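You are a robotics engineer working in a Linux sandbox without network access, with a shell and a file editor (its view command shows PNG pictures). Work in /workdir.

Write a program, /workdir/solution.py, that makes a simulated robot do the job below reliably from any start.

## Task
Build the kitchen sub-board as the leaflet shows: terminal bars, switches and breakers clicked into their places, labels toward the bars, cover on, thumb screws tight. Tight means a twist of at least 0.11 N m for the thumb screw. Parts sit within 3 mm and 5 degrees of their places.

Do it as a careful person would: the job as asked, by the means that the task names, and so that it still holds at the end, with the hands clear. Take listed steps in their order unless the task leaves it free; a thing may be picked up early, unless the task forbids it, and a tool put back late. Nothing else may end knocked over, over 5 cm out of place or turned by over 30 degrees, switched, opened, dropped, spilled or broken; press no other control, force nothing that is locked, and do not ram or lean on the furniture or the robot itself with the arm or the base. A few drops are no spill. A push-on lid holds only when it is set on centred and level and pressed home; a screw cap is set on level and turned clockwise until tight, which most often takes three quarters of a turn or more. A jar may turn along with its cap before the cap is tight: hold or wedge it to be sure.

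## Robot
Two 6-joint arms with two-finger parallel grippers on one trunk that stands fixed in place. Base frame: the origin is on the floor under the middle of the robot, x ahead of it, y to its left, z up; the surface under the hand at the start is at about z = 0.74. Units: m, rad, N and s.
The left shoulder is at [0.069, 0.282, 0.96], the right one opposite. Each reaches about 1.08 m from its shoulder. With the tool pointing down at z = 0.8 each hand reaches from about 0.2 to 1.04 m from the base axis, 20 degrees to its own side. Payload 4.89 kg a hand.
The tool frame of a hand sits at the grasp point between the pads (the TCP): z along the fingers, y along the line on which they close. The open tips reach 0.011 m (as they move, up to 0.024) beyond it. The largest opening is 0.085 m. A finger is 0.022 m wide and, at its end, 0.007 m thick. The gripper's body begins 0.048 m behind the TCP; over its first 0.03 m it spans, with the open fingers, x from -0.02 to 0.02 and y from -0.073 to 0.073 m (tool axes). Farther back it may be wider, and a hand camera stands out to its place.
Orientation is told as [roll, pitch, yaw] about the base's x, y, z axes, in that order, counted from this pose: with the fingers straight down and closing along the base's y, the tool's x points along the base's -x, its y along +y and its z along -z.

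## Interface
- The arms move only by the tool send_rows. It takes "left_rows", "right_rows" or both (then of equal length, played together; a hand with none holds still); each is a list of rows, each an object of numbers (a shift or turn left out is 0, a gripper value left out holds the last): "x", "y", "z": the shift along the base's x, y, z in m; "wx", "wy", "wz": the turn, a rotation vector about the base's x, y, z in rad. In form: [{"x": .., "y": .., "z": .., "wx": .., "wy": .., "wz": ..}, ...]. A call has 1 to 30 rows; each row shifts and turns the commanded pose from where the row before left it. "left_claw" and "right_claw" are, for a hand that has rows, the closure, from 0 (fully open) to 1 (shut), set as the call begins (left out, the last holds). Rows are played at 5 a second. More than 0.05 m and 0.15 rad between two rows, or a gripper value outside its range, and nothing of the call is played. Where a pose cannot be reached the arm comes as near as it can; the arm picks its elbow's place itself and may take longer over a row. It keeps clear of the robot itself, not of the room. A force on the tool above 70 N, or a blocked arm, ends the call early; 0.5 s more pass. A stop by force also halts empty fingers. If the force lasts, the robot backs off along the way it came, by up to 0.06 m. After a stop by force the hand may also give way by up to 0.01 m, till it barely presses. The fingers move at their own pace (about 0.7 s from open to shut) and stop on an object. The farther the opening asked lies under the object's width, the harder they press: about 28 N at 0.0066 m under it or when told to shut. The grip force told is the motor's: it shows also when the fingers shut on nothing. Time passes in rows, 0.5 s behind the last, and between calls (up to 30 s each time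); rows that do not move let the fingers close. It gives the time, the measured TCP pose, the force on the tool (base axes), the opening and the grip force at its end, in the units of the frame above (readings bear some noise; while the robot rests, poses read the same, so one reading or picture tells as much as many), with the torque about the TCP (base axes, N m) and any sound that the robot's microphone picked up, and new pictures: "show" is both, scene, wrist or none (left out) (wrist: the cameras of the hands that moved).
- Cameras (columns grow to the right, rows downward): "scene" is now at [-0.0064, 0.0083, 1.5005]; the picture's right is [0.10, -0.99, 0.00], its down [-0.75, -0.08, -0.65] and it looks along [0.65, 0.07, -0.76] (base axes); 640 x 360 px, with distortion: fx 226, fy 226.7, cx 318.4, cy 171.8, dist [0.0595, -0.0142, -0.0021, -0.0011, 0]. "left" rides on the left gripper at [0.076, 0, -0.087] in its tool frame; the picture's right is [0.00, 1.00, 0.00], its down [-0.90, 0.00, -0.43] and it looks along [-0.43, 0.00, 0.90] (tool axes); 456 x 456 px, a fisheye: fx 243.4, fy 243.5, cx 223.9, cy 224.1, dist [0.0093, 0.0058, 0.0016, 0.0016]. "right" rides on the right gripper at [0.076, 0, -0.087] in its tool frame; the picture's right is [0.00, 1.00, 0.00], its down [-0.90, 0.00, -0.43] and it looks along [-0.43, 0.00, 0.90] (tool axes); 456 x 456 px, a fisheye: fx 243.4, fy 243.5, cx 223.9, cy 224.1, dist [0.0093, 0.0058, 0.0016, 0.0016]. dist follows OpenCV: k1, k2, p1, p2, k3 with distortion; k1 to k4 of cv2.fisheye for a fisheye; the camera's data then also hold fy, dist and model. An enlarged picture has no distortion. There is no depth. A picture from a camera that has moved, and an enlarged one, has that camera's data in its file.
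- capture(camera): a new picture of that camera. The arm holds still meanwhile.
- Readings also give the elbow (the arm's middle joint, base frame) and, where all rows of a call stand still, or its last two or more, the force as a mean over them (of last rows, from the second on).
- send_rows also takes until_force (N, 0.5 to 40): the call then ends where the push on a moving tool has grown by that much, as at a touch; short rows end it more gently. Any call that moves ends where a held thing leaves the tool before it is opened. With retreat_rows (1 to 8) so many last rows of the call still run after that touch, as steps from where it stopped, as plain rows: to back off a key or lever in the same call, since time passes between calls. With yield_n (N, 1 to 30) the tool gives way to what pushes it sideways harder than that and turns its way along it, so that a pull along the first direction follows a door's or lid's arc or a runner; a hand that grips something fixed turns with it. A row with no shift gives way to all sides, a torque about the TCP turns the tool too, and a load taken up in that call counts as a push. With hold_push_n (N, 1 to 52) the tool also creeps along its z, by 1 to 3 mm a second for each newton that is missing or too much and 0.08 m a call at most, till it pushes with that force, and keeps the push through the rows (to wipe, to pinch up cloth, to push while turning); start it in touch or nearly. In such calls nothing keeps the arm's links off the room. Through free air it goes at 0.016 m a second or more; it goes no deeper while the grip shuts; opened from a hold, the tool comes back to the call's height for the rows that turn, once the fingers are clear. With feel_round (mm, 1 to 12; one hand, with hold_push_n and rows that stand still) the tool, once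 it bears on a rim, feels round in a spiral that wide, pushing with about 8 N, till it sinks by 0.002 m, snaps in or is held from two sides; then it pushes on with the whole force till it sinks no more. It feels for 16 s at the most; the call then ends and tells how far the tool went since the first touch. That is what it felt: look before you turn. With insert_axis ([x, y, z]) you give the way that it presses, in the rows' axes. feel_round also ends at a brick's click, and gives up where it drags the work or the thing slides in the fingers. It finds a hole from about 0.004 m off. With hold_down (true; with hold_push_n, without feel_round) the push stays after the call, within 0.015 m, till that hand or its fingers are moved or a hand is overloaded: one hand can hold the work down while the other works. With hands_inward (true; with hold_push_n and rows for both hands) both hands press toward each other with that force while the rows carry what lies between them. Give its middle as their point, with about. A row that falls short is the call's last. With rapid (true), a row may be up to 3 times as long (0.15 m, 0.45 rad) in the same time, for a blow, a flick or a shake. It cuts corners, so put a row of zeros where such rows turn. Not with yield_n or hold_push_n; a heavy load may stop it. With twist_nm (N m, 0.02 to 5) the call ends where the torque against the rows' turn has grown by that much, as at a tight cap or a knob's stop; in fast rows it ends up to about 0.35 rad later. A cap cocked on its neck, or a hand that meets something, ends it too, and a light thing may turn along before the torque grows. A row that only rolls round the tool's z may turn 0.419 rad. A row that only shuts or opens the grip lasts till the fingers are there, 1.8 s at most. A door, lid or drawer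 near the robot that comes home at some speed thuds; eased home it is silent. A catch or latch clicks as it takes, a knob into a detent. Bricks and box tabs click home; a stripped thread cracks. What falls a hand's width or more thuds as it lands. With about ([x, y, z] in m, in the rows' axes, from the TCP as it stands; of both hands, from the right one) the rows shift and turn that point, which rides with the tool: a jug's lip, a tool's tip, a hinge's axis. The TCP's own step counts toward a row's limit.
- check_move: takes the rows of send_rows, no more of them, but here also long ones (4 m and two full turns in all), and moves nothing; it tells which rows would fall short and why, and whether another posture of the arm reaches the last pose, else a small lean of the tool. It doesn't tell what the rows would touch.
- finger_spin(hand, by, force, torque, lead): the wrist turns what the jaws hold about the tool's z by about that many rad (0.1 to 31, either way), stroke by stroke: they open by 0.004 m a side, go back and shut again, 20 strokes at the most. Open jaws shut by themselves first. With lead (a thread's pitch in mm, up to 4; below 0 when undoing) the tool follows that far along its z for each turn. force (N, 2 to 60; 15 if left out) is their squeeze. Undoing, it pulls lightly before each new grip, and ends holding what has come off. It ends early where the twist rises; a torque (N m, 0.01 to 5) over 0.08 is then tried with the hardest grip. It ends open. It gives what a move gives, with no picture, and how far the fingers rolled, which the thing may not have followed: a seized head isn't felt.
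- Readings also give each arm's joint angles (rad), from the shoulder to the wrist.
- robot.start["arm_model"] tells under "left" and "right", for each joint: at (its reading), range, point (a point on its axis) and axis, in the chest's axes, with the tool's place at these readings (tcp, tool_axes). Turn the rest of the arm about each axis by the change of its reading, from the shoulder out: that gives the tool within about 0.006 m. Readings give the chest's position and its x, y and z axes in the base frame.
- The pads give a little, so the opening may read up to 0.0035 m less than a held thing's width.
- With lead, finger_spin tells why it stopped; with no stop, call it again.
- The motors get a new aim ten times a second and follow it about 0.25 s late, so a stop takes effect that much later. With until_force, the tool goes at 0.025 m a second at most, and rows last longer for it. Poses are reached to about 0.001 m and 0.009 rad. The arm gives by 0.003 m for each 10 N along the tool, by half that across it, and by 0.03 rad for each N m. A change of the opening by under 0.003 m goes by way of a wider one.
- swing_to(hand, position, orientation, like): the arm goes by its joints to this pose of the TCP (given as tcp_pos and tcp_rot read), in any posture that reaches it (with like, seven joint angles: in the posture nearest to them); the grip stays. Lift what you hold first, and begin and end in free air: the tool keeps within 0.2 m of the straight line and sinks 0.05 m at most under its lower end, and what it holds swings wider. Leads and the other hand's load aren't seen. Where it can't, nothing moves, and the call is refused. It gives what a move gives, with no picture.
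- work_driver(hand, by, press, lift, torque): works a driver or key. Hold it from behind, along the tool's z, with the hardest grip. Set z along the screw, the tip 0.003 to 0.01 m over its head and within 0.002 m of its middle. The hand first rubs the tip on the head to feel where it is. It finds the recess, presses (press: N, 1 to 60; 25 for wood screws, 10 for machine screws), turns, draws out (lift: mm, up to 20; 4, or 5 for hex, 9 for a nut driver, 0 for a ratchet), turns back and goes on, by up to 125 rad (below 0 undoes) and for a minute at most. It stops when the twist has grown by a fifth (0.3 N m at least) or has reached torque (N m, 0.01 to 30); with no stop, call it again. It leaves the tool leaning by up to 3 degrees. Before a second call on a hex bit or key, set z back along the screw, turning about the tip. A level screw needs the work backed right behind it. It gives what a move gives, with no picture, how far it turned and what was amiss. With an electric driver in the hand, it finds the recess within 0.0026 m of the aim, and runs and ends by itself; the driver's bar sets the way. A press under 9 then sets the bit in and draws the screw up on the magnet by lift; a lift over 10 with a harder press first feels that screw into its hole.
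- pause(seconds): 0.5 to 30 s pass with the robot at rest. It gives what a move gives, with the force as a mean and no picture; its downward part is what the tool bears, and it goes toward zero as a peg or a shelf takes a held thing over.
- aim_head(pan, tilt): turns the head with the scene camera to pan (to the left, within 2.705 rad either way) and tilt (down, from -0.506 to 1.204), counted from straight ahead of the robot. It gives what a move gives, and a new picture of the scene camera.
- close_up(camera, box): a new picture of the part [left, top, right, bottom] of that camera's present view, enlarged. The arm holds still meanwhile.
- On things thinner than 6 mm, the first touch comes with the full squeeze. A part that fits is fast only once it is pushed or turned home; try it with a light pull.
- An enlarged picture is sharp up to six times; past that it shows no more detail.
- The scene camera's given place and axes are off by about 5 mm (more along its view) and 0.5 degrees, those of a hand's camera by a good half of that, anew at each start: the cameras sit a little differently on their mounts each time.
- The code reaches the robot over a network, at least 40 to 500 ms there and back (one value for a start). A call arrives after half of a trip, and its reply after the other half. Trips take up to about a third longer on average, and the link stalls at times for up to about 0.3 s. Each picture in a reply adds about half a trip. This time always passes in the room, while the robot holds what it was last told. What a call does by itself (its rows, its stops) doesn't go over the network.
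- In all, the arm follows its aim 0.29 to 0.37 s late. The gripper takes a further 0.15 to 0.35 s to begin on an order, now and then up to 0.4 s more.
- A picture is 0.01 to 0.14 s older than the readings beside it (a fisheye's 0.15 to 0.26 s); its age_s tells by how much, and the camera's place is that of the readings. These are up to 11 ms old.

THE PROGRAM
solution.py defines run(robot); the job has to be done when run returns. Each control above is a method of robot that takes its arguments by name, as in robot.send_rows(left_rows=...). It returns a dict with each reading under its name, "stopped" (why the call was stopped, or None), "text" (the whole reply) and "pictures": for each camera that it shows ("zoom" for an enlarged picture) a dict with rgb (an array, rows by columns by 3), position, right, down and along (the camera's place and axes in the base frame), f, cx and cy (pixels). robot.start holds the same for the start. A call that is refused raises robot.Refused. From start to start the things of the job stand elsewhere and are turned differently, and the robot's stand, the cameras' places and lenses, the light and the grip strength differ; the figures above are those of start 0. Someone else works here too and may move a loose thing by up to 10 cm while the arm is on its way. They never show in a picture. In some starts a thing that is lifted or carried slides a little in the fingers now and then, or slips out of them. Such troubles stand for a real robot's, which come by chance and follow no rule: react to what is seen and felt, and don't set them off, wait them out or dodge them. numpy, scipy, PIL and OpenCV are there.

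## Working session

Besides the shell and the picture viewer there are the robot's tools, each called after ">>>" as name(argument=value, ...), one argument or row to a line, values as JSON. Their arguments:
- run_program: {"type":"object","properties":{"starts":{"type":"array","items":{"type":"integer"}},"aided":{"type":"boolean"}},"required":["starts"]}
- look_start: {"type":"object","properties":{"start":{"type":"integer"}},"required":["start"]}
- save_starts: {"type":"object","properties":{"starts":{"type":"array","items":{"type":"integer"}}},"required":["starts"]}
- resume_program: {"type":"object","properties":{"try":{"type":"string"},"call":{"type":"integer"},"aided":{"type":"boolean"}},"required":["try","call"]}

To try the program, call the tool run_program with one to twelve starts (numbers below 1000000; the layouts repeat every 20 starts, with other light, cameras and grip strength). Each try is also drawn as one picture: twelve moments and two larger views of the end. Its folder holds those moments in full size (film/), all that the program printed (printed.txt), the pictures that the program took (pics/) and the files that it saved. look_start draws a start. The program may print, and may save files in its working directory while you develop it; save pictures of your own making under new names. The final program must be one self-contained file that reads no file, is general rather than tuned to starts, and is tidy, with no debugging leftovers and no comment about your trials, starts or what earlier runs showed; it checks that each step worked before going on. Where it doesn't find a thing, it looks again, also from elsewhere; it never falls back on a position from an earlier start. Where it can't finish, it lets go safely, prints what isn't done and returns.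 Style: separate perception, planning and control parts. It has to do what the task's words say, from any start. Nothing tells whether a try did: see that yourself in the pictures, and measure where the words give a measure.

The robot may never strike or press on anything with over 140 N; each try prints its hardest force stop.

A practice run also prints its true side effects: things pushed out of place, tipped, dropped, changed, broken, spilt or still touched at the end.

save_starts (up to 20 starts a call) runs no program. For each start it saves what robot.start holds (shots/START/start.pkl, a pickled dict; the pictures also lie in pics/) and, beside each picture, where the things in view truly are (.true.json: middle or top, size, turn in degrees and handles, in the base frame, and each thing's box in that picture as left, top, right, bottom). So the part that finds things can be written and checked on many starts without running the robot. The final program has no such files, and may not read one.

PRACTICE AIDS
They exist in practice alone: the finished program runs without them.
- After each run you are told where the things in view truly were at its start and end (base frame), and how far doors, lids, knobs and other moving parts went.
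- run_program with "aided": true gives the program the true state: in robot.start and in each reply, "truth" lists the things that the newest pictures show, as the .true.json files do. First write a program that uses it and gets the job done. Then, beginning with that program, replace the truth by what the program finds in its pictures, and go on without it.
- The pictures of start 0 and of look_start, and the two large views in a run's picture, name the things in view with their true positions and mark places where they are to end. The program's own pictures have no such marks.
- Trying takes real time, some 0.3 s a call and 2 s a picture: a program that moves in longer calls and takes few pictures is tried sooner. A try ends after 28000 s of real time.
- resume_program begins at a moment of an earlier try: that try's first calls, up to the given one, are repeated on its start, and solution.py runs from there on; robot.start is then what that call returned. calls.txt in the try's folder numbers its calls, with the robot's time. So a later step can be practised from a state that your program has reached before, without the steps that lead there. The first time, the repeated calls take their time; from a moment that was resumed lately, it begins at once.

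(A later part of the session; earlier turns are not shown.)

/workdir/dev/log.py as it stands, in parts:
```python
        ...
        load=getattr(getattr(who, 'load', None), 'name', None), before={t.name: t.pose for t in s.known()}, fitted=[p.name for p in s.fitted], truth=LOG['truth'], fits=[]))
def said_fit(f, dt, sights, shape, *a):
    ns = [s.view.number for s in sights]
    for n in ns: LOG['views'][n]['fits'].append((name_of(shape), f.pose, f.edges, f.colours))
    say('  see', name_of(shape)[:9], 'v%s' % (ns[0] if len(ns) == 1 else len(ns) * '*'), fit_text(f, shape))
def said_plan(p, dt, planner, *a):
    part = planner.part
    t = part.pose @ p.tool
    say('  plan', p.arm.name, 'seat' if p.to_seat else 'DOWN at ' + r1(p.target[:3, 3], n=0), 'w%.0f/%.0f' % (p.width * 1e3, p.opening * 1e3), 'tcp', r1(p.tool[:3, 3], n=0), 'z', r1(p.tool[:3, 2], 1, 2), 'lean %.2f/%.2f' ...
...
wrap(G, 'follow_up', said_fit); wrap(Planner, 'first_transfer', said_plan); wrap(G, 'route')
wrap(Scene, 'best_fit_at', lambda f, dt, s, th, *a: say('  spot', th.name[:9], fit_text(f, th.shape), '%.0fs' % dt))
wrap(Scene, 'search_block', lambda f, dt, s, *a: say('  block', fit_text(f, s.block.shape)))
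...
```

```bash
cd /workdir; sed -i "s/lambda f, dt, s, th, \*a: say('  spot'/lambda f, dt, s, th, *a, **k: say('  spot'/; s/def said_fit(f, dt, sights, shape, \*a):/def said_fit(f, dt, sights, shape, *a, **k):/; s/def said_plan(p, dt, planner, \*a):/def said_plan(p, dt, planner, *a, **k):/" dev/log.py; cat src/g_job.py
```

```text
# ======================================================================================
# The job
# ======================================================================================

STATIONS = {"left": ((0.58, 0.22), (0.81, 0.22), (0.81, 0.56), (0.58, 0.56)),
            "right": ((0.58, -0.12), (0.81, -0.12), (0.81, -0.46), (0.58, -0.46))}
MORE_STATIONS = {"left": ((0.42, 0.3), (0.7, 0.05), (0.7, 0.4), (0.7, 0.72), (0.42, 0.6)),
                 "right": ((0.42, -0.1), (0.7, -0.29), (0.7, -0.62), (0.42, -0.45))}
STATION_HEIGHT = 0.35
SIDE_STEPS = ((-0.1, 0), (0.01, 0.12), (0.01, -0.12))
# For calibration: how the hand leans forward and outward, its roll, and where the box is in the camera's frame.
SQUINTS = ((0, 0, 0, (0, -0.04, 0.22)), (0, 0, 1.7, (0.12, -0.08, 0.26)), (0, 0.4, 0.8, (0, -0.05, 0.36)),
           (0.4, 0, 0, (0, -0.13, 0.25)), (0, 0, -1.7, (-0.12, -0.08, 0.26)), (0, -0.4, -0.8, (0, -0.03, 0.24)),
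           (0, 0, 2.6, (0, -0.04, 0.3)), (-0.3, 0, 0, (0, -0.04, 0.3)))
AIMS = ((0, 0), (0.7, 0), (-0.7, 0), (0, 0.7), (0, -0.7), (0, 0), (1, 0.8), (-1, -0.8), (1, -0.8), (-1, 0.8),
        (1.5, 0), (-1.5, 0))
TRIES = 4
TIGHT, MOST_STROKES = 0.17, 60


class Unfinished(Exception):
    """The job cannot be finished."""


def around(thing, pose, border):
    """The corners of a box around the thing at this pose, with a border at its sides."""
    corners = apply(pose, thing.shape.corners)
    low, high = corners.min(0) - (border, border, 0), corners.max(0) + (border, border, 0)
    return np.array(list(itertools.product(*zip(low, high))))


class Job:
    def __init__(self, robot):
        self.scene = Scene()
        self.head = Head(robot)
        self.hands = {name: Hand(robot, name) for name in STATIONS}
        self.tight, self.taken_from = [], None

    # ---- getting about

    def travel(self, hand, goal):
        hand.follow(route(hand.rig, hand.aim, goal, self.scene, self.scene.obstacles(hand.load)))

    def hover(self, hand, pose):
        """Brings the hand to travelling height over the pose, or as near to that as is free."""
        self.travel(hand, perch(hand.rig, pose, self.scene, self.scene.obstacles(hand.load)))

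    def station(self, x, y, height=STATION_HEIGHT):
        return shift(x, y, self.scene.table_z + height) @ DOWN

    def park(self, hand):
        goal = self.station(0.42, 0.64 * hand.arm.side)
        if apart(hand.pose, goal)[0] > 0.02:
            self.travel(hand, goal)

    def use(self, name):
        """That hand, once the other is out of its way."""
        for other in self.hands.values():
            if other.name != name:
                self.park(other)
        return self.hands[name]

    def hand_for(self, place):
        """The hand that is to look at a place: the one on that side or, near the middle, the one that is nearer."""
        return self.use(min(self.hands.values(), key=lambda hand: 0.2 * np.linalg.norm(hand.pose[:3, 3] - place)
                            - hand.arm.side * (place[1] - 0.04)).name)

    # ---- looking

    def survey(self, stations):
        """Wide pictures from the stations."""
        views = []
        for name, places in stations.items():
            for x, y in places:
                hand = self.use(name)
                self.hover(hand, self.station(x, y))
                hand.spread(WIDEST)
                views.append(hand.look())
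        return views

    def inspect(self, points, sides=3):
        """Enlarged pictures of the points, from so many sides."""
        middle, views = points.mean(0), []
        hand = self.hand_for(middle)
        for dx, dy in SIDE_STEPS[:sides]:
            self.hover(hand, self.station(max(middle[0] + dx, 0.36), middle[1] + dy, 0.26))
            hand.spread(WIDEST)
            views.append(hand.look(points))
        return views

    def locate(self, thing, views, thorough=False):
        """Notes the thing's pose, or None. A part that is not plain from the views is inspected."""
        scene = self.scene
        if not isinstance(thing, Part):
            scene.search(thing, views)
            return
        for fit in scene.candidates(thing, views, thorough):
            thing.pose = fit.pose
            if fit.weight > SURE_FIT:
                return
            close = self.inspect(around(thing, thing.pose, 0.03), 3 if thorough else 1)
            fit = scene.best_fit_at(thing, scene.sights(close, thing), thing.middle[:2], thorough)
            if fit.weight > GOOD_FIT:
                thing.pose = fit.pose
                scene.track(thing, close + views, GOOD_FIT)
                return
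        thing.pose = None

    def find(self, thing):
        """Looks for a thing that is not where it was: around its last place, then all over the table."""
        last, thing.pose = thing.pose, None
        views = []
        if last is not None:
            views = self.inspect(around(thing, shift(z=self.scene.table_z - last[2, 3]) @ last, 0.11))
        for stations, thorough in (({}, False), ({}, True), (STATIONS, False), (MORE_STATIONS, False), ({}, True)):
            views += self.survey(stations)
            if views:
                self.locate(thing, views, thorough)
            if thing.pose is not None:
                return
        raise Setback(f"the {thing.name} is not to be found")

    def calibrate(self, name):
        """Finds how a hand's camera sits, from pictures of the box taken at several angles and distances."""
        scene, box, views = self.scene, self.scene.box, []
        if box.pose is None:
            self.find(box)
        hand = self.use(name)
        for forward, outward, roll, seen_at in SQUINTS:
            side = hand.arm.side
            pose = hand.arm.pose_at(box.middle, unit(np.array([forward, outward * side, -1])), roll)
            pose = shift(*(box.middle - apply(pose @ hand.mount, seen_at))) @ pose
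            if len(views) < 6 and hand.rig.slack([pose], scene.obstacles(), 0.03) > 0.015:
                self.travel(hand, pose)
                views.append(hand.look(apply(box.pose, box.shape.corners)))
        if not scene.calibrate(hand.camera, views):
            raise Setback("the pictures of the box do not agree")

    def take_stock(self):
        """Surveys the table, calibrates both hand cameras and finds everything."""
        scene = self.scene
        views = self.survey(STATIONS)
        for hand in self.hands.values():
            self.park(hand)
        head_views = [self.head.look(pan, 0.62) for pan in (0.2, -0.3)]
        for camera in (self.head.camera, *(hand.camera for hand in self.hands.values())):
            camera.balance([view for view in views + head_views if view.camera is camera], scene.table_z)
        scene.measure_table(views)
        scene.search(scene.box, views, rough=True)
        for stand in scene.stands:
            scene.search_stand(stand, views + head_views)
        for name in self.hands:
            self.persist(f"calibrating the {name} camera", self.calibrate, name)
        scene.sharpen_stands(views)
        for thing in sorted(scene.parts, key=lambda part: part.colour in ("slate", "dark")) + scene.boards:
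            self.locate(thing, views)
        scene.search_block(views)

    def check_part(self, hand, part, border):
        """Brings a loose part's pose up to date. Tells whether it is still where it was."""
        before = part.pose
        if not self.scene.track(part, [hand.look(around(part, before, border))], keep_height=part.is_round):
            self.find(part)
        distance, angle = apart(before, part.pose)
        return distance < 4 * MM and angle * part.shape.radius < 4 * MM

    def check_hold(self, hand):
        """Measures how the part sits in the fingers. Tells whether it could be made out."""
        part = hand.load
        found = self.scene.track_held(part, hand.look(around(part, part.pose, 6 * MM)), hand.pose)
        hand.hold = inv(hand.pose) @ part.pose
        return found

    def check_box(self, hand, part, border):
        """Measures where the box is, by the surroundings of the part's seat. Tells whether it is still where it was."""
        scene, before = self.scene, self.scene.box.pose
        if not scene.track(scene.box, [hand.look(around(part, before @ part.seat, border))]):
            raise Setback("the box is not where it was")
        return apart(before, scene.box.pose)[0] < 4 * MM

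    # ---- handling

    def grasp(self, part, shunned):
        """Takes hold of the part where it is. Returns the hand and the plan. Grasps that fail are shunned."""
        if part.pose is None:
            self.find(part)
        if part.is_round and not self.scene.track(part, self.inspect(around(part, part.pose, 0.02)), GOOD_FIT):
            self.find(part)
        for _ in range(4):
            plan = Planner(self.scene, part, [hand.arm for hand in self.hands.values()]).first_transfer(shunned)
            hand = self.use(plan.arm.name)
            ready = plan.tool @ shift(z=-standoff(part, plan.tool, plan.opening))
            self.hover(hand, part.pose @ ready)
            hand.spread(plan.opening)
            if self.check_part(hand, part, 0.035):
                self.travel(hand, part.pose @ ready)
                if self.check_part(hand, part, 0.012):
                    break
        else:
            raise Setback("it is never where it was seen last")
        grip = part.pose @ plan.tool
        shunned.append(grip)
        hand.feel(part.pose @ ready @ shift(z=6 * MM), 4)
        if hand.feel(grip, 4) and apart(hand.pose, grip)[0] > 3 * MM:
            hand.follow([part.pose @ ready])
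            raise Setback("a finger met something on the way down")
        self.taken_from = part.pose
        hand.take(part, plan.width)
        hand.hold = squared(hand.hold, inv(plan.tool))
        shunned.pop()
        return hand, plan

    def lift(self, hand):
        if hand.feel(shift(z=0.025) @ hand.aim, 8):
            self.let_go(hand)
            raise Setback("it is stuck where it lies")

    def let_go(self, hand):
        """Opens the fingers a little and draws the hand back from the part."""
        part, opening = hand.load, hand.width + 2 * RELEASE_GAP
        back = standoff(part, inv(hand.hold), opening)
        hand.spread(opening)
        hand.follow([hand.aim @ shift(z=-back)])

    def set_down(self, hand, targets=()):
        """Sets what the hand holds down at one of the targets, or else at any free place."""
        scene, part = self.scene, hand.load
        self.hover(hand, hand.aim)
        self.check_hold(hand)
        tool, obstacles = inv(hand.hold), scene.obstacles(part)
        others = [turned_around(part, *rest) for rest in itertools.product(part.rests, free_places(scene, part))]
        for group in (targets, *others, [self.taken_from]):
            choice = best_put(hand.arm, [t for t in group if lean(t @ tool) < MOST_LEAN + 0.2], tool, hand.width, obstacles)
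            if choice:
                goal = choice[1] @ tool
                self.travel(hand, shift(z=0.015) @ goal)
                hand.feel(shift(z=-5 * MM) @ goal, 3, 3 * MM)
                self.let_go(hand)
                return
        raise Setback("there is no place to set it down")

    def seated_tool(self, hand, seat):
        """Where the tool is once its load sits at this seat, if the hand has room there."""
        goal = self.scene.box.pose @ seat @ inv(hand.hold)
        if Rig(hand.arm, hand.width).slack([goal], self.scene.obstacles(hand.load)) < -3 * MM:
            raise Setback("held as it is, the hand has no room at the seat")
        return goal

    def check_load(self, hand, border):
        """Measures the hold and the box. Tells whether both are about as they were."""
        before = hand.hold
        if not self.check_hold(hand):
            raise Setback("it does not sit in the fingers as it should")
        return self.check_box(hand, hand.load, border) and apart(before, hand.hold)[0] < 4 * MM

    def insert(self, hand, seat):
        """Brings the hand's load over its seat and pushes it home."""
        part, box = hand.load, self.scene.box
        for _ in range(3):
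            self.hover(hand, self.seated_tool(hand, seat))
            if self.check_load(hand, 0.07):
                break
        start = shift(*box.pose[:3, :3] @ part.lead_in) @ self.seated_tool(hand, seat)
        self.travel(hand, shift(z=max(0.0, hand.aim[2, 3] - start[2, 3])) @ start)
        for attempt in range(len(AIMS)):
            met = hand.feel(start, 4)
            if met:
                hand.follow([shift(z=6 * MM) @ hand.aim])
            steady = self.check_load(hand, 0.04)
            goal = self.seated_tool(hand, seat)
            if steady and not met and self.push_home(hand, goal, attempt):
                return
            start = shift(*box.pose[:3, :3] @ part.lead_in) @ goal
            start[2, 3] = start[2, 3] if met else goal[2, 3] + part.lead_in[2]
        raise Setback("it does not go into its seat")

    def push_home(self, hand, goal, attempt):
        """One push from over the seat. Tells whether the part went home; if not, it is lifted again.
        Later attempts aim a little to one side or another."""
        part = hand.load
        goal = shift(*self.scene.box.pose[:3, :2] @ AIMS[attempt] * MM) @ goal
        hand.feel(shift(z=min(part.lead_in[2], hand.aim[2, 3] - goal[2, 3])) @ goal, 4, 2 * MM)
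        if (self.ease_in if part.mouth else self.click_in)(hand, goal[2, 3]):
            return True
        hand.feel(shift(z=goal[2, 3] + part.lead_in[2] - hand.aim[2, 3]) @ hand.aim, 7, 2 * MM)
        return False

    @staticmethod
    def click_in(hand, z):
        """Pushes the hand down to the height z. Tells whether its load has clicked in or bears a light pull."""
        part = hand.load
        for force in (part.push, 1.3 * part.push):
            hand.press(z, force)
            if part.clicked:
                return hand.pose[2, 3] - z < 2.5 * MM
        if hand.pose[2, 3] - z < 1.2 * MM and hand.feel(shift(z=5 * MM) @ hand.aim, 3, 0.3 * MM):
            hand.press(z, part.push)
            return True
        return False

    @staticmethod
    def ease_in(hand, z):
        """Lowers the hand to the height z, jiggling the load once it is guided. Tells whether it got there."""
        hand.press(z, hand.load.push)
        for _ in range(3):
            if 2.5 * MM < hand.pose[2, 3] - z < hand.load.mouth:
                hand.jiggle()
        return hand.pose[2, 3] - z <= 2.5 * MM

    def fit(self, part, shunned):
        """Takes the part to its seat, if need be by way of other places, and checks it there."""
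        scene = self.scene
        if not part.mouth or part.pose is None or not scene.is_seated(part):
            hand, plan = self.grasp(part, shunned)
            for _ in range(3):
                if not plan.to_seat:
                    self.lift(hand)
                    self.set_down(hand, [plan.target])
                    hand, plan = self.grasp(part, shunned)
            if not plan.to_seat:
                self.let_go(hand)
                raise Setback("setting it down does not bring it nearer to its seat")
            if scene.is_seated(part, above=9 * MM):
                seat = scene.seat_of(part, part.pose)
                home = self.push_home(hand, self.seated_tool(hand, seat), 0)
            else:
                seat, home = scene.seat_of(part, plan.target), False
            if not home:
                self.lift(hand)
                self.insert(hand, seat)
            self.let_go(hand)
            hand.spread(max(hand.opening, 0.06))
            view = hand.look(around(part, scene.box.pose @ part.seat, 0.04))
            if not (scene.track(scene.box, [view]) and scene.track(part, [view]) and scene.is_seated(part)):
                raise Setback("it is not in its seat")
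        scene.join(part)

    def tighten(self, screw):
        """Runs a thumb screw down, stroke by stroke, until it takes the twist that makes it tight."""
        scene, box = self.scene, self.scene.box
        arm, tool = plan_turning(scene, screw, [hand.arm for hand in self.hands.values()])
        hand = self.use(arm.name)
        for height in (0.09, 0.025):
            self.travel(hand, shift(z=height) @ box.pose @ tool)
            hand.spread(SCREW_HEAD + 2 * RELEASE_GAP)
            self.check_box(hand, screw, 0.07)
        grip = box.pose @ tool
        hand.feel(shift(z=0.02) @ grip, 4)
        if hand.feel(grip, 4) and apart(hand.pose, grip)[0] > 3 * MM:
            raise Setback("a finger met something on the way down")
        try:
            for _ in range(MOST_STROKES):
                if hand.stroke(grip, STROKE, SCREW_HEAD, TIGHT, 0.2):
                    if all(hand.stroke(grip, 0.35, SCREW_HEAD, TIGHT, 0.04) for _ in range(2)):
                        self.tight.append(screw)
                        return
            raise Setback("it does not get tight")
        finally:
            hand.roll_to(grip, SCREW_HEAD + 2 * RELEASE_GAP)
            hand.follow([shift(z=0.03) @ hand.aim])

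    # ---- the whole

    def free_hands(self):
        for hand in self.hands.values():
            if hand.load and hand.feel(shift(z=0.02) @ hand.aim, 7, 2 * MM):
                self.let_go(hand)
            if hand.load:
                self.set_down(hand)
            self.hover(hand, hand.aim)

    def recover(self):
        """Frees both hands and brings the scene up to date."""
        scene = self.scene
        self.free_hands()
        views = self.survey(STATIONS)
        things = [thing for thing in (scene.box, *scene.loose) if thing.pose is not None]
        lost = [(thing, thing.pose) for thing in things if not scene.track(thing, views)]
        for thing, _ in lost:
            thing.pose = None
        for thing, last in lost:
            thing.pose = last
            self.find(thing)

    def persist(self, what, step, *arguments):
        """Does a step; after a setback it takes stock and tries again."""
        for attempt in range(TRIES):
            try:
                if attempt:
                    self.recover()
                return step(*arguments)
            except Setback as setback:
                print(f"{what}: {setback}")
        raise Unfinished(what)

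    def build(self):
        self.take_stock()
        for part in self.scene.loose:
            self.persist(f"fitting the {part.name}", self.fit, part, [])
        for screw in self.scene.parts[-2:]:
            self.persist(f"tightening the {screw.name}", self.tighten, screw)

    def withdraw(self):
        """Sets down what is still held and takes the hands away."""
        try:
            self.free_hands()
            for hand in self.hands.values():
                self.park(hand)
        except Setback as setback:
            print(f"taking the hands away: {setback}")

    def undone(self):
        return ([f"fitting the {part.name}" for part in self.scene.loose]
                + [f"tightening the {screw.name}" for screw in self.scene.parts[-2:] if screw not in self.tight])


def run(robot):
    job = Job(robot)
    try:
        job.build()
    except (Unfinished, Setback) as reason:
        print(f"Given up: {reason}")
    job.withdraw()
    print("Not done: " + "; ".join(job.undone()) if job.undone() else "The sub-board is built.")
```

```bash
cd /workdir; cat src/f_control.py src/d_scene.py
```

```text
# ======================================================================================
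# Control
# ======================================================================================

ROW_KEYS = ("x", "y", "z", "wx", "wy", "wz")
STILL = np.zeros(6)
WIDE_BOX = (96, 40, 352, 296)   # the part of a hand camera's picture that the fingers leave free


def thinned(start, poses):
    """As few of the close-set poses as keep each step within a row's limits."""
    kept = [start]
    for pose, following in zip(poses, poses[1:]):
        distance, angle = apart(kept[-1], following)
        if distance > 0.046 or angle > 0.135:
            kept.append(pose)
    return kept[1:] + poses[-1:]


class Hand:
    """One arm's hand: its readings, its camera and its motions."""

    def __init__(self, robot, name):
        self.robot, self.name = robot, name
        self.arm, self.camera = Arm(name), Camera()
        self.load = self.hold = self.width = None   # what it holds, that thing's pose in the tool, how wide
        self._read(robot.start)
        self.aim = self.pose                        # the commanded pose, from which the rows count
        picture = robot.start["pictures"].get(name) or robot.capture(camera=name)["pictures"][name]
        self.mount = inv(self.pose) @ stated_pose(picture)
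        self.lens = picture["f"], np.array([picture["cx"], picture["cy"]]), picture["rgb"].shape[0]

    def _moved_to(self, pose):
        self.pose = pose
        if self.load:
            self.load.pose = pose @ self.hold

    def _read(self, reply):
        axes = Rotation.from_euler("xyz", reply[f"{self.name}_tcp_rot"]).as_matrix()
        self._moved_to(frame(axes, reply[f"{self.name}_tcp_pos"]) @ DOWN)
        self.opening = reply[f"{self.name}_opening"]
        self.twist = -reply[f"{self.name}_wrist_torque"][2]
        self.pressing = np.linalg.norm(reply[f"{self.name}_force"]) > 8

    @property
    def rig(self):
        load = self.load.shape.solids(2 * MM).at(self.hold) if self.load else None
        return Rig(self.arm, self.opening, load)

    def _send(self, steps, opening=None, **options):
        """Plays the steps as rows. Tells whether the call was stopped."""
        options[f"{self.name}_rows"] = [dict(zip(ROW_KEYS, map(float, step))) for step in steps]
        if opening is not None:
            options[f"{self.name}_claw"] = float(np.clip(1 - opening / WIDEST, 0, 1))
        try:
            reply = self.robot.send_rows(**options)
        except self.robot.Refused as refusal:
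            raise Setback(f"a move was refused: {refusal}") from refusal
        self._read(reply)
        for step in steps:
            self.aim = nudge(self.aim, step)
        if "hold_push_n" in options:
            self.aim[2, 3] = self.pose[2, 3]
        self._correct_aim(bool(reply["stopped"]), np.any(steps))
        for sound in ("snap", "pop"):
            if self.load and sound in str(reply.get("heard")):
                self.load.clicked = sound == "snap"
        if self.load and (self.opening < self.width - 5 * MM or "left the tool" in str(reply["stopped"])):
            self.width = self.opening
            if self.opening < 2 * MM or reply["stopped"]:
                self.load = None
            raise Setback("it slipped in the fingers")
        return bool(reply["stopped"])

    def _correct_aim(self, stopped, has_moved):
        """The arm scatters about its aim and gives under load, so a reading corrects the aim only in part,
        unless the rows were cut short."""
        scatter = step_between(self.aim, self.pose)
        fell_short = np.linalg.norm(scatter[:3]) > 6 * MM or np.linalg.norm(scatter[3:]) > 0.03
        if stopped or not self.pressing:
            self.aim = nudge(self.aim, scatter * (1 if stopped or fell_short else 0.2 * has_moved))

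    def _play(self, poses, rest, **options):
        steps = [step_between(a, b) for a, b in zip([self.aim, *poses], poses)]
        return self._send(steps + [STILL] * rest, **options)

    def follow(self, waypoints):
        """Goes through the waypoints in free air and comes to rest."""
        stops = [self.aim, *waypoints]
        poses = [pose for a, b in zip(stops, stops[1:]) if max(apart(a, b)) > 1e-4
                 for pose in thinned(a, self.arm.sweep(a, b))]
        while poses:
            now, poses = line(self.aim, poses[0], 0.049, 0.148) + poses[1:24], poses[24:]
            self._play(now, 0 if poses else 3)
            if apart(self.pose, now[-1])[0] > 0.012:
                raise Setback("the arm fell short")

    def feel(self, goal, force, length=5 * MM):
        """Goes straight to the goal unless the push grows by the force. Tells whether it did."""
        distance, angle = apart(self.aim, goal)
        poses = line(self.aim, goal, max(length, distance / 28), max(0.04, angle / 28))
        return self._play(poses, 0, until_force=force)

    def press(self, z, force):
        """Pushes straight down with the force, towards the height z, and then takes the pressure off."""
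        if not self.feel(shift(z=z - (4 + 0.7 * force) * MM - self.aim[2, 3]) @ self.aim, force, 0.15 * MM * force):
            self._play(line(self.aim, self.pose, 5 * MM), 1)

    def jiggle(self):
        """Lets the load sink under a light push while the hand draws small circles."""
        circles = [shift(*apply(turn(Z * k * np.pi / 3), X * 1.2 * MM)) @ self.aim for k in range(23)]
        self._play([*circles, self.aim], 0, hold_push_n=1.5)

    def spread(self, opening):
        """Sets the fingers to an opening; what they held is let go."""
        self.load = None
        if abs(opening - self.opening) > 1.5 * MM:
            self._send([STILL] * 2, opening)

    def take(self, part, width):
        """Shuts the fingers on the part."""
        before = self.opening
        self._send([STILL] * 3, 0.0)
        if abs(self.opening - width) > 4 * MM:
            self.spread(before)
            raise Setback("the fingers did not shut on it as planned")
        self.load, self.hold, self.width = part, inv(self.pose) @ part.pose, width

    def roll_to(self, goal, opening, pace=0.4, **options):
        """Sets the fingers, then rolls the hand about its own axis to the goal. Tells whether it was stopped."""
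        angle = step_between(self.aim, goal)[3:] @ goal[:3, 2]
        count = int(abs(angle) / pace) + 1
        rolls = [np.r_[0, 0, 0, goal[:3, 2] * angle / count]] * count
        return self._send([STILL, step_between(self.aim, goal @ turn(-Z * angle)), *rolls], opening, **options)

    def stroke(self, middle, angle, width, twist, pace):
        """Turns a knob clockwise by one stroke. Tells whether it took the twist."""
        self.roll_to(middle @ turn(-Z * angle / 2), width + 2 * RELEASE_GAP)
        return self.roll_to(middle @ turn(Z * angle / 2), 0.0, pace, twist_nm=twist)

    def look(self, points=None):
        """A picture of the points, or a wide one."""
        box = WIDE_BOX
        if points is not None:
            f, centre, size = self.lens
            local = apply(inv(self.pose @ self.mount), points)
            pixels = centre + f * unit(local[:, :2]) * np.arctan2(np.hypot(*local[:, :2].T), local[:, 2])[:, None]
            low, high = np.clip([pixels.min(0), pixels.max(0)], 50, size - 50)
            half = max((high - low).max() / 2, 38)
            middle = np.clip((low + high) / 2, half + 30, size - half - 30)
            box = np.clip([*(middle - half), *(middle + half)], 0, size)
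        picture = self.robot.close_up(camera=self.name, box=[int(side) for side in box])["pictures"]["zoom"]
        self._moved_to(stated_pose(picture) @ inv(self.mount))
        return View(picture, self.camera, [(hand_shape(self.opening), self.pose)])


class Head:
    def __init__(self, robot):
        self.robot, self.camera = robot, Camera()

    def look(self, pan, tilt):
        whole = self.robot.aim_head(pan=pan, tilt=tilt)["pictures"]["scene"]
        centre, half = np.array([whole["cx"], whole["cy"]]), whole["f"] * np.array([0.62, 0.35])
        box = np.clip([centre - half, centre + half], 0, whole["rgb"].shape[1::-1])
        reply = self.robot.close_up(camera="scene", box=[int(side) for side in box.ravel()])
        return View(reply["pictures"]["zoom"], self.camera)
SURE_FIT, GOOD_FIT, FAIR_FIT, POOR_FIT = 0.68, 0.56, 0.45, 0.3
WORK_AREA, CELL = np.array([(0.26, -0.72), (1.2, 0.85)]), 5 * MM
STANDS_BEYOND = 0.7
ODD_UPS = tuple(unit(np.array(up, float)) for up in itertools.product((-1, 0, 1), repeat=3)
                if 0 < np.abs(up).sum() < 3)


def table_grid(area):
    return np.dstack(np.meshgrid(*(np.arange(*span, CELL) for span in area.T), indexing="ij"))


def top_view(sights, colour, grid, z, clearance=0.0):
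    """How much of the colour shows over each point of the grid, where the sight is clear beyond it."""
    like, seen = np.zeros((2, *grid.shape[:2]))
    for sight in sights:
        pixels, clear = sight.clear_beyond(np.dstack([grid, np.full(grid.shape[:2], z)]))
        like += (clear > clearance) * sight.view.like(COLOURS.index(colour), pixels) ** 2
        seen += clear > clearance
    return like / (seen + 0.5)


def colour_spots(sights, thing, grid, table_z, unexplained):
    """The few places where a patch of the thing's colour and size shows, best first."""
    size = thing.shape.radius / CELL
    evidence = 0
    for height in np.array([0.2, 0.5, 0.9]) * thing.shape.corners[:, 2].max() + 5 * MM:
        like = top_view(sights, thing.colour, grid, table_z + height, 0.09 * unexplained)
        here, about = (ndimage.gaussian_filter(like, width * size, mode="constant") for width in (0.45, 1.4))
        evidence = np.maximum(evidence, here ** 2 / (here + 4 * about + 1e-6))
    peaks = (evidence == ndimage.maximum_filter(evidence, int(size) + 3)) & (evidence > 0.08 * evidence.max())
    return grid[peaks][np.argsort(-evidence[peaks])][:5]


def rough_poses(sights, thing, place, ups):
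    """The resting poses around a place whose colours agree best, best first."""
    shape = thing.shape
    span = np.linspace(-0.45, 0.45, 11) * shape.radius
    steps = np.array([(x, y, 0, 0, 0, 0) for x in span for y in span])
    guesses = []
    for up in ups:
        turns = np.pi * 2 / (thing.symmetry if abs(up[2]) > 0.99 else 1)
        for yaw in np.arange(0, turns, np.pi / 15):
            pose = resting(shape, up, yaw, place)
            poses = moved(shape, pose, steps)
            scores = colour_scorer(sights, shape, pose, 200)(poses)
            guesses.append((scores.max(), poses[scores.argmax()]))
    chosen = []
    for _, pose in sorted(guesses, key=lambda guess: -guess[0]):
        if len(chosen) < 4 and all(apart(pose, other)[1] > 0.5 for other in chosen):
            chosen.append(pose)
    return chosen


def refine(sights, shape, pose, spread, rough=False):
    """Fits colours and then edges, from a pose that may be some way off. A rough fit is one for cameras
    that are not calibrated: its edges are judged in each sight by itself."""
    pose, reach = fit_colours(sights, shape, pose, spread), max(2.5, 0.06 * shape.radius / MM)
    fit = fit_edges(sights, shape, pose, spread, reach)
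    if rough:
        singles = [fit_edges([sight], shape, fit.pose, doubt(5, 0.008), reach / 2) for sight in sights]
        fit.edges = np.average([one.edges for one in singles], weights=[one.seen + 0.001 for one in singles])
    return fit


def free_doubt(thing, odd=False):
    """How far a thing may lie from the nearest of the poses that a search tries: usual or odd ones."""
    size = thing.shape.radius / MM
    if not isinstance(thing, Part):
        return doubt((0.08 * size, 0.08 * size, 2), (0.004, 0.004, 0.08))
    tilt = 0.003 if thing.is_round and not odd else min(0.15, 7 / size)
    return doubt((0.08 * size + 1, 0.08 * size + 1, 4), (tilt, tilt, 0.1)) * (2 if odd else 1)


def follow_up(sights, shape, pose, small, large):
    """Fits a pose that is most likely right to within small, but may be off by large."""
    fit = fit_edges(sights, shape, pose, small, reach=1.5)
    for factor in (0.5, 1.5):
        if fit.merit < SURE_FIT:
            fit = max(fit, refine(sights, shape, pose, factor * large), key=lambda fit: fit.merit)
    return fit


def levelled(pose, table_z):
    """The pose set flat on the table."""
    return shift(*pose[:2, 3], table_z) @ turn(Z * np.arctan2(pose[1, 0], pose[0, 0]))


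def squared(hold, planned):
    """A part's pose in the tool once the pads have centred it and turned its faces parallel to them."""
    middle = apply(inv(planned), 0.015 * Z)
    pose = swing(hold[:3, :3] @ planned[1, :3], Y) @ frame(hold[:3, :3])
    return shift(*(apply(hold, middle) * (1, 0, 1) - apply(pose, middle))) @ pose


class Scene:
    """What is known of the table top."""

    def __init__(self):
        self.table_z, self.area = 0.74, WORK_AREA.copy()
        self.box = back_box()
        self.parts = leaflet_parts()
        self.stands = [leaflet_stand("leaflet stand", "paper"), leaflet_stand("other stand", "card")]
        self.boards = [parts_board("first board"), parts_board("second board")]
        self.block = screw_block()
        self.fitted = []

    @property
    def loose(self):
        return [part for part in self.parts if part not in self.fitted]

    def known(self, *but):
        things = [self.box, *self.stands, *self.boards, self.block, *self.loose]
        return [thing for thing in things if thing.pose is not None and thing not in but]

    def join(self, part):
        """From now on the part counts as a piece of the box."""
        self.fitted.append(part)
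        self.box.shape = self.box.shape.with_part(part.shape, part.seat, loosely=part.mouth > 0)
        if part.shape.radius > 0.8 * self.box.shape.radius:
            self.box.colour = part.colour

    def sights(self, views, thing):
        return [Sight(view, self.known(thing, *self.boards, self.block)) for view in views]

    def obstacles(self, *but):
        table = Solids(shift(0.8, 0, self.table_z - 0.05)[None], np.array([[0.6, 1.5, 0.05]]), np.zeros(1))
        return Solids.joined([table] + [t.shape.solids(t.margin).at(t.pose) for t in self.known(*but)])

    def has_room(self, thing, pose):
        """Whether the thing can be there: on the table, and not inside anything that is known."""
        middle = apply(pose, thing.shape.middle)
        if (middle[:2] != np.clip(middle[:2], *self.area)).any() or middle[2] < self.table_z:
            return False
        twins = [other for other in self.known(thing) if other.colour == thing.colour]
        if any(np.linalg.norm(twin.middle - middle) < 0.7 * thing.shape.radius for twin in twins):
            return False
        others = [t.shape.solids().at(t.pose) for t in self.known(thing, *self.boards)]
        return not others or thing.shape.solids().at(pose).slack(Solids.joined(others)) > -9.5 * MM

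    def measure_table(self, views):
        """Narrows the work area sideways to where the wooden table is."""
        grid, sights = table_grid(WORK_AREA), [Sight(view, []) for view in views]
        wood = np.maximum(*(top_view(sights, colour, grid, self.table_z) for colour in ("table", "board")))
        strips = ndimage.label(wood[grid[:, 0, 0] > 0.45].mean(0) > 0.08)[0]
        widest = np.bincount(strips, strips > 0).argmax()
        self.area[:, 1] = grid[0, strips == widest, 1][[0, -1]]

    def best_fit_at(self, thing, sights, spot, thorough=False, rough=False):
        """The best fit of the thing around a spot on the table. A thorough one also tries odd attitudes
        and places on top of other things."""
        above = np.r_[spot, self.table_z + thing.shape.middle[2]]
        near = [sight for sight in sights if sight.view.holds(above, -0.5 * thing.shape.radius / MM)]
        near.sort(key=lambda sight: sight.view.distance(above) / sight.view.f)
        odd, best = thorough and isinstance(thing, Part), Fit()
        if not near:
            return best
        for height in (0.005, 0.03) if odd else (0.005 * isinstance(thing, Part),):
            place = np.r_[spot, self.table_z + height]
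            for pose in rough_poses(near if rough else near[:4], thing, place, ODD_UPS if odd else thing.ups):
                fit = refine(near, thing.shape, pose, free_doubt(thing, odd), rough)
                if fit.weight > best.weight and self.has_room(thing, fit.pose):
                    best = fit
        return best

    def candidates(self, thing, views, thorough=False, rough=False):
        """Fits of the thing at the places where its colour shows, best first."""
        sights, fits = self.sights(views, thing), []
        for spot in colour_spots(sights, thing, table_grid(self.area), self.table_z, not thorough):
            fits.append(self.best_fit_at(thing, sights, spot, thorough, rough))
            if fits[-1].weight > SURE_FIT:
                break
        return sorted((fit for fit in fits if fit.weight > POOR_FIT), key=lambda fit: -fit.weight)

    def search(self, thing, views, rough=False):
        """Notes the pose of the best candidate, or None."""
        best = (self.candidates(thing, views, rough=rough) or [Fit()])[0]
        thing.pose = best.pose
        return best

    def search_stand(self, stand, views):
        """Notes roughly where a stand is. Its colour shows far from its middle, so the search moves on from a find."""
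        sights, grid = self.sights(views, stand), table_grid(self.area)
        best = Fit()
        for spot in colour_spots(sights, stand, grid[grid[:, 0, 0] > STANDS_BEYOND], self.table_z, True):
            for _ in range(2):
                if best.weight < GOOD_FIT:
                    fit = self.best_fit_at(stand, sights, spot, rough=True)
                    best = max(best, fit, key=lambda fit: fit.weight)
                    spot = spot if fit.pose is None else fit.pose[:2, 3]
        stand.pose = best.pose if best.weight > FAIR_FIT else None

    def sharpen_stands(self, views):
        """Fits the stands' edges to views of calibrated cameras."""
        for stand in (stand for stand in self.stands if stand.pose is not None):
            fit = refine(self.sights(views, stand), stand.shape, levelled(stand.pose, self.table_z),
                         doubt((8, 8, 0.3), (0.001, 0.001, 0.03)))
            if fit.merit > GOOD_FIT:
                stand.pose = fit.pose

    def search_block(self, views):
        """Notes on which corner of which board the block sits, if that shows."""
        sights = self.sights(views, self.block)
        fits = [fit_edges(sights, self.block.shape, board.pose @ spin, doubt(1, 0.005))
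                for board in self.boards if board.pose is not None for spin in board.spins]
        best = max(fits, key=lambda fit: fit.edges, default=Fit())
        self.block.pose = best.pose if best.edges > POOR_FIT else None
        return best

    def track(self, thing, views, least=FAIR_FIT, keep_height=False):
        """Brings the pose of a thing that should be about where it was up to date. Tells whether it is there."""
        sights = self.sights([view for view in views if view.holds(thing.middle, -100)], thing)
        if not sights:
            return False
        if thing is self.box:
            pose, small = levelled(thing.pose, self.table_z), doubt((1.5, 1.5, 0.8), (0.002, 0.002, 0.01))
            large = doubt((6, 6, 0.8), (0.002, 0.002, 0.05))
        else:
            pose, large = thing.pose, free_doubt(thing)
            large[2, 2] *= 0.03 if keep_height else 1
            small = np.minimum(doubt(1, 0.02), large)
        fit = follow_up(sights, thing.shape, pose, small, large)
        if fit.merit > least:
            thing.pose = fit.pose
        return fit.merit > least

    def track_held(self, part, view, tool):
        """The same for a part between the pads, where it can only slide and turn in their plane.
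        A picture of a round one tells too little for that, so it is taken to slide along the fingers."""
        axes, sideways = tool[:3, :3], 0.15 if part.is_round else 1
        small = doubt((sideways, 0.5, 1), (0.008, 0.02 * sideways, 0.008), axes)
        large = doubt((5 * sideways ** 2, 0.5, 5), (0.02, 0.12 * sideways, 0.01), axes)
        sight = Sight(view, self.known(*self.parts, *self.boards, self.block))
        fit = follow_up([sight], part.shape, part.pose, small, large)
        if fit.merit > FAIR_FIT:
            part.pose = fit.pose
        return fit.merit > FAIR_FIT

    def calibrate(self, camera, views):
        """Fits the camera's correction, the box's pose and the table's height to views of the box."""
        box, before = self.box, camera.correction
        sights = self.sights(views, box)
        fits = [follow_up([sight], box.shape, box.pose, doubt(4, 0.01), doubt((9, 9, 5), (0.01, 0.01, 0.03)))
                for sight in sights]
        sightings = [(view, fit.pose) for view, fit in zip(views, fits) if fit.merit > GOOD_FIT]
        if len(sightings) < 4:
            return False
        fit = Fit(fit_mount(camera, box.shape, box.pose, sightings))
        for reach in (2.5, 1.5):
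            fit = fit_edges(sights, box.shape, levelled(fit.pose, fit.pose[2, 3]),
                            doubt(3, (0.0003, 0.0003, 0.02)), reach, camera)
        if fit.merit < GOOD_FIT:
            camera.correction = before
            return False
        box.pose, self.table_z = fit.pose, fit.pose[2, 3]
        return True

    def seat_of(self, part, pose):
        """Of the part's seats, which differ by turns after which it looks the same, the nearest to the pose."""
        return min((part.seat @ spin for spin in part.spins), key=lambda seat: apart(self.box.pose @ seat, pose)[1])

    def is_seated(self, part, above=3 * MM):
        """Whether the part, as last seen, is in its seat or no more than so far above it."""
        seat = self.box.pose @ self.seat_of(part, part.pose)
        x, y, z = part.middle - apply(seat, part.shape.middle)
        angle = angle_between(seat[:3, 2], part.pose[:3, 2]) if part.is_round else apart(seat, part.pose)[1]
        return np.hypot(x, y) < 3 * MM and -4 * MM < z < above and angle < (0.15 if part.is_round else 0.08)
```

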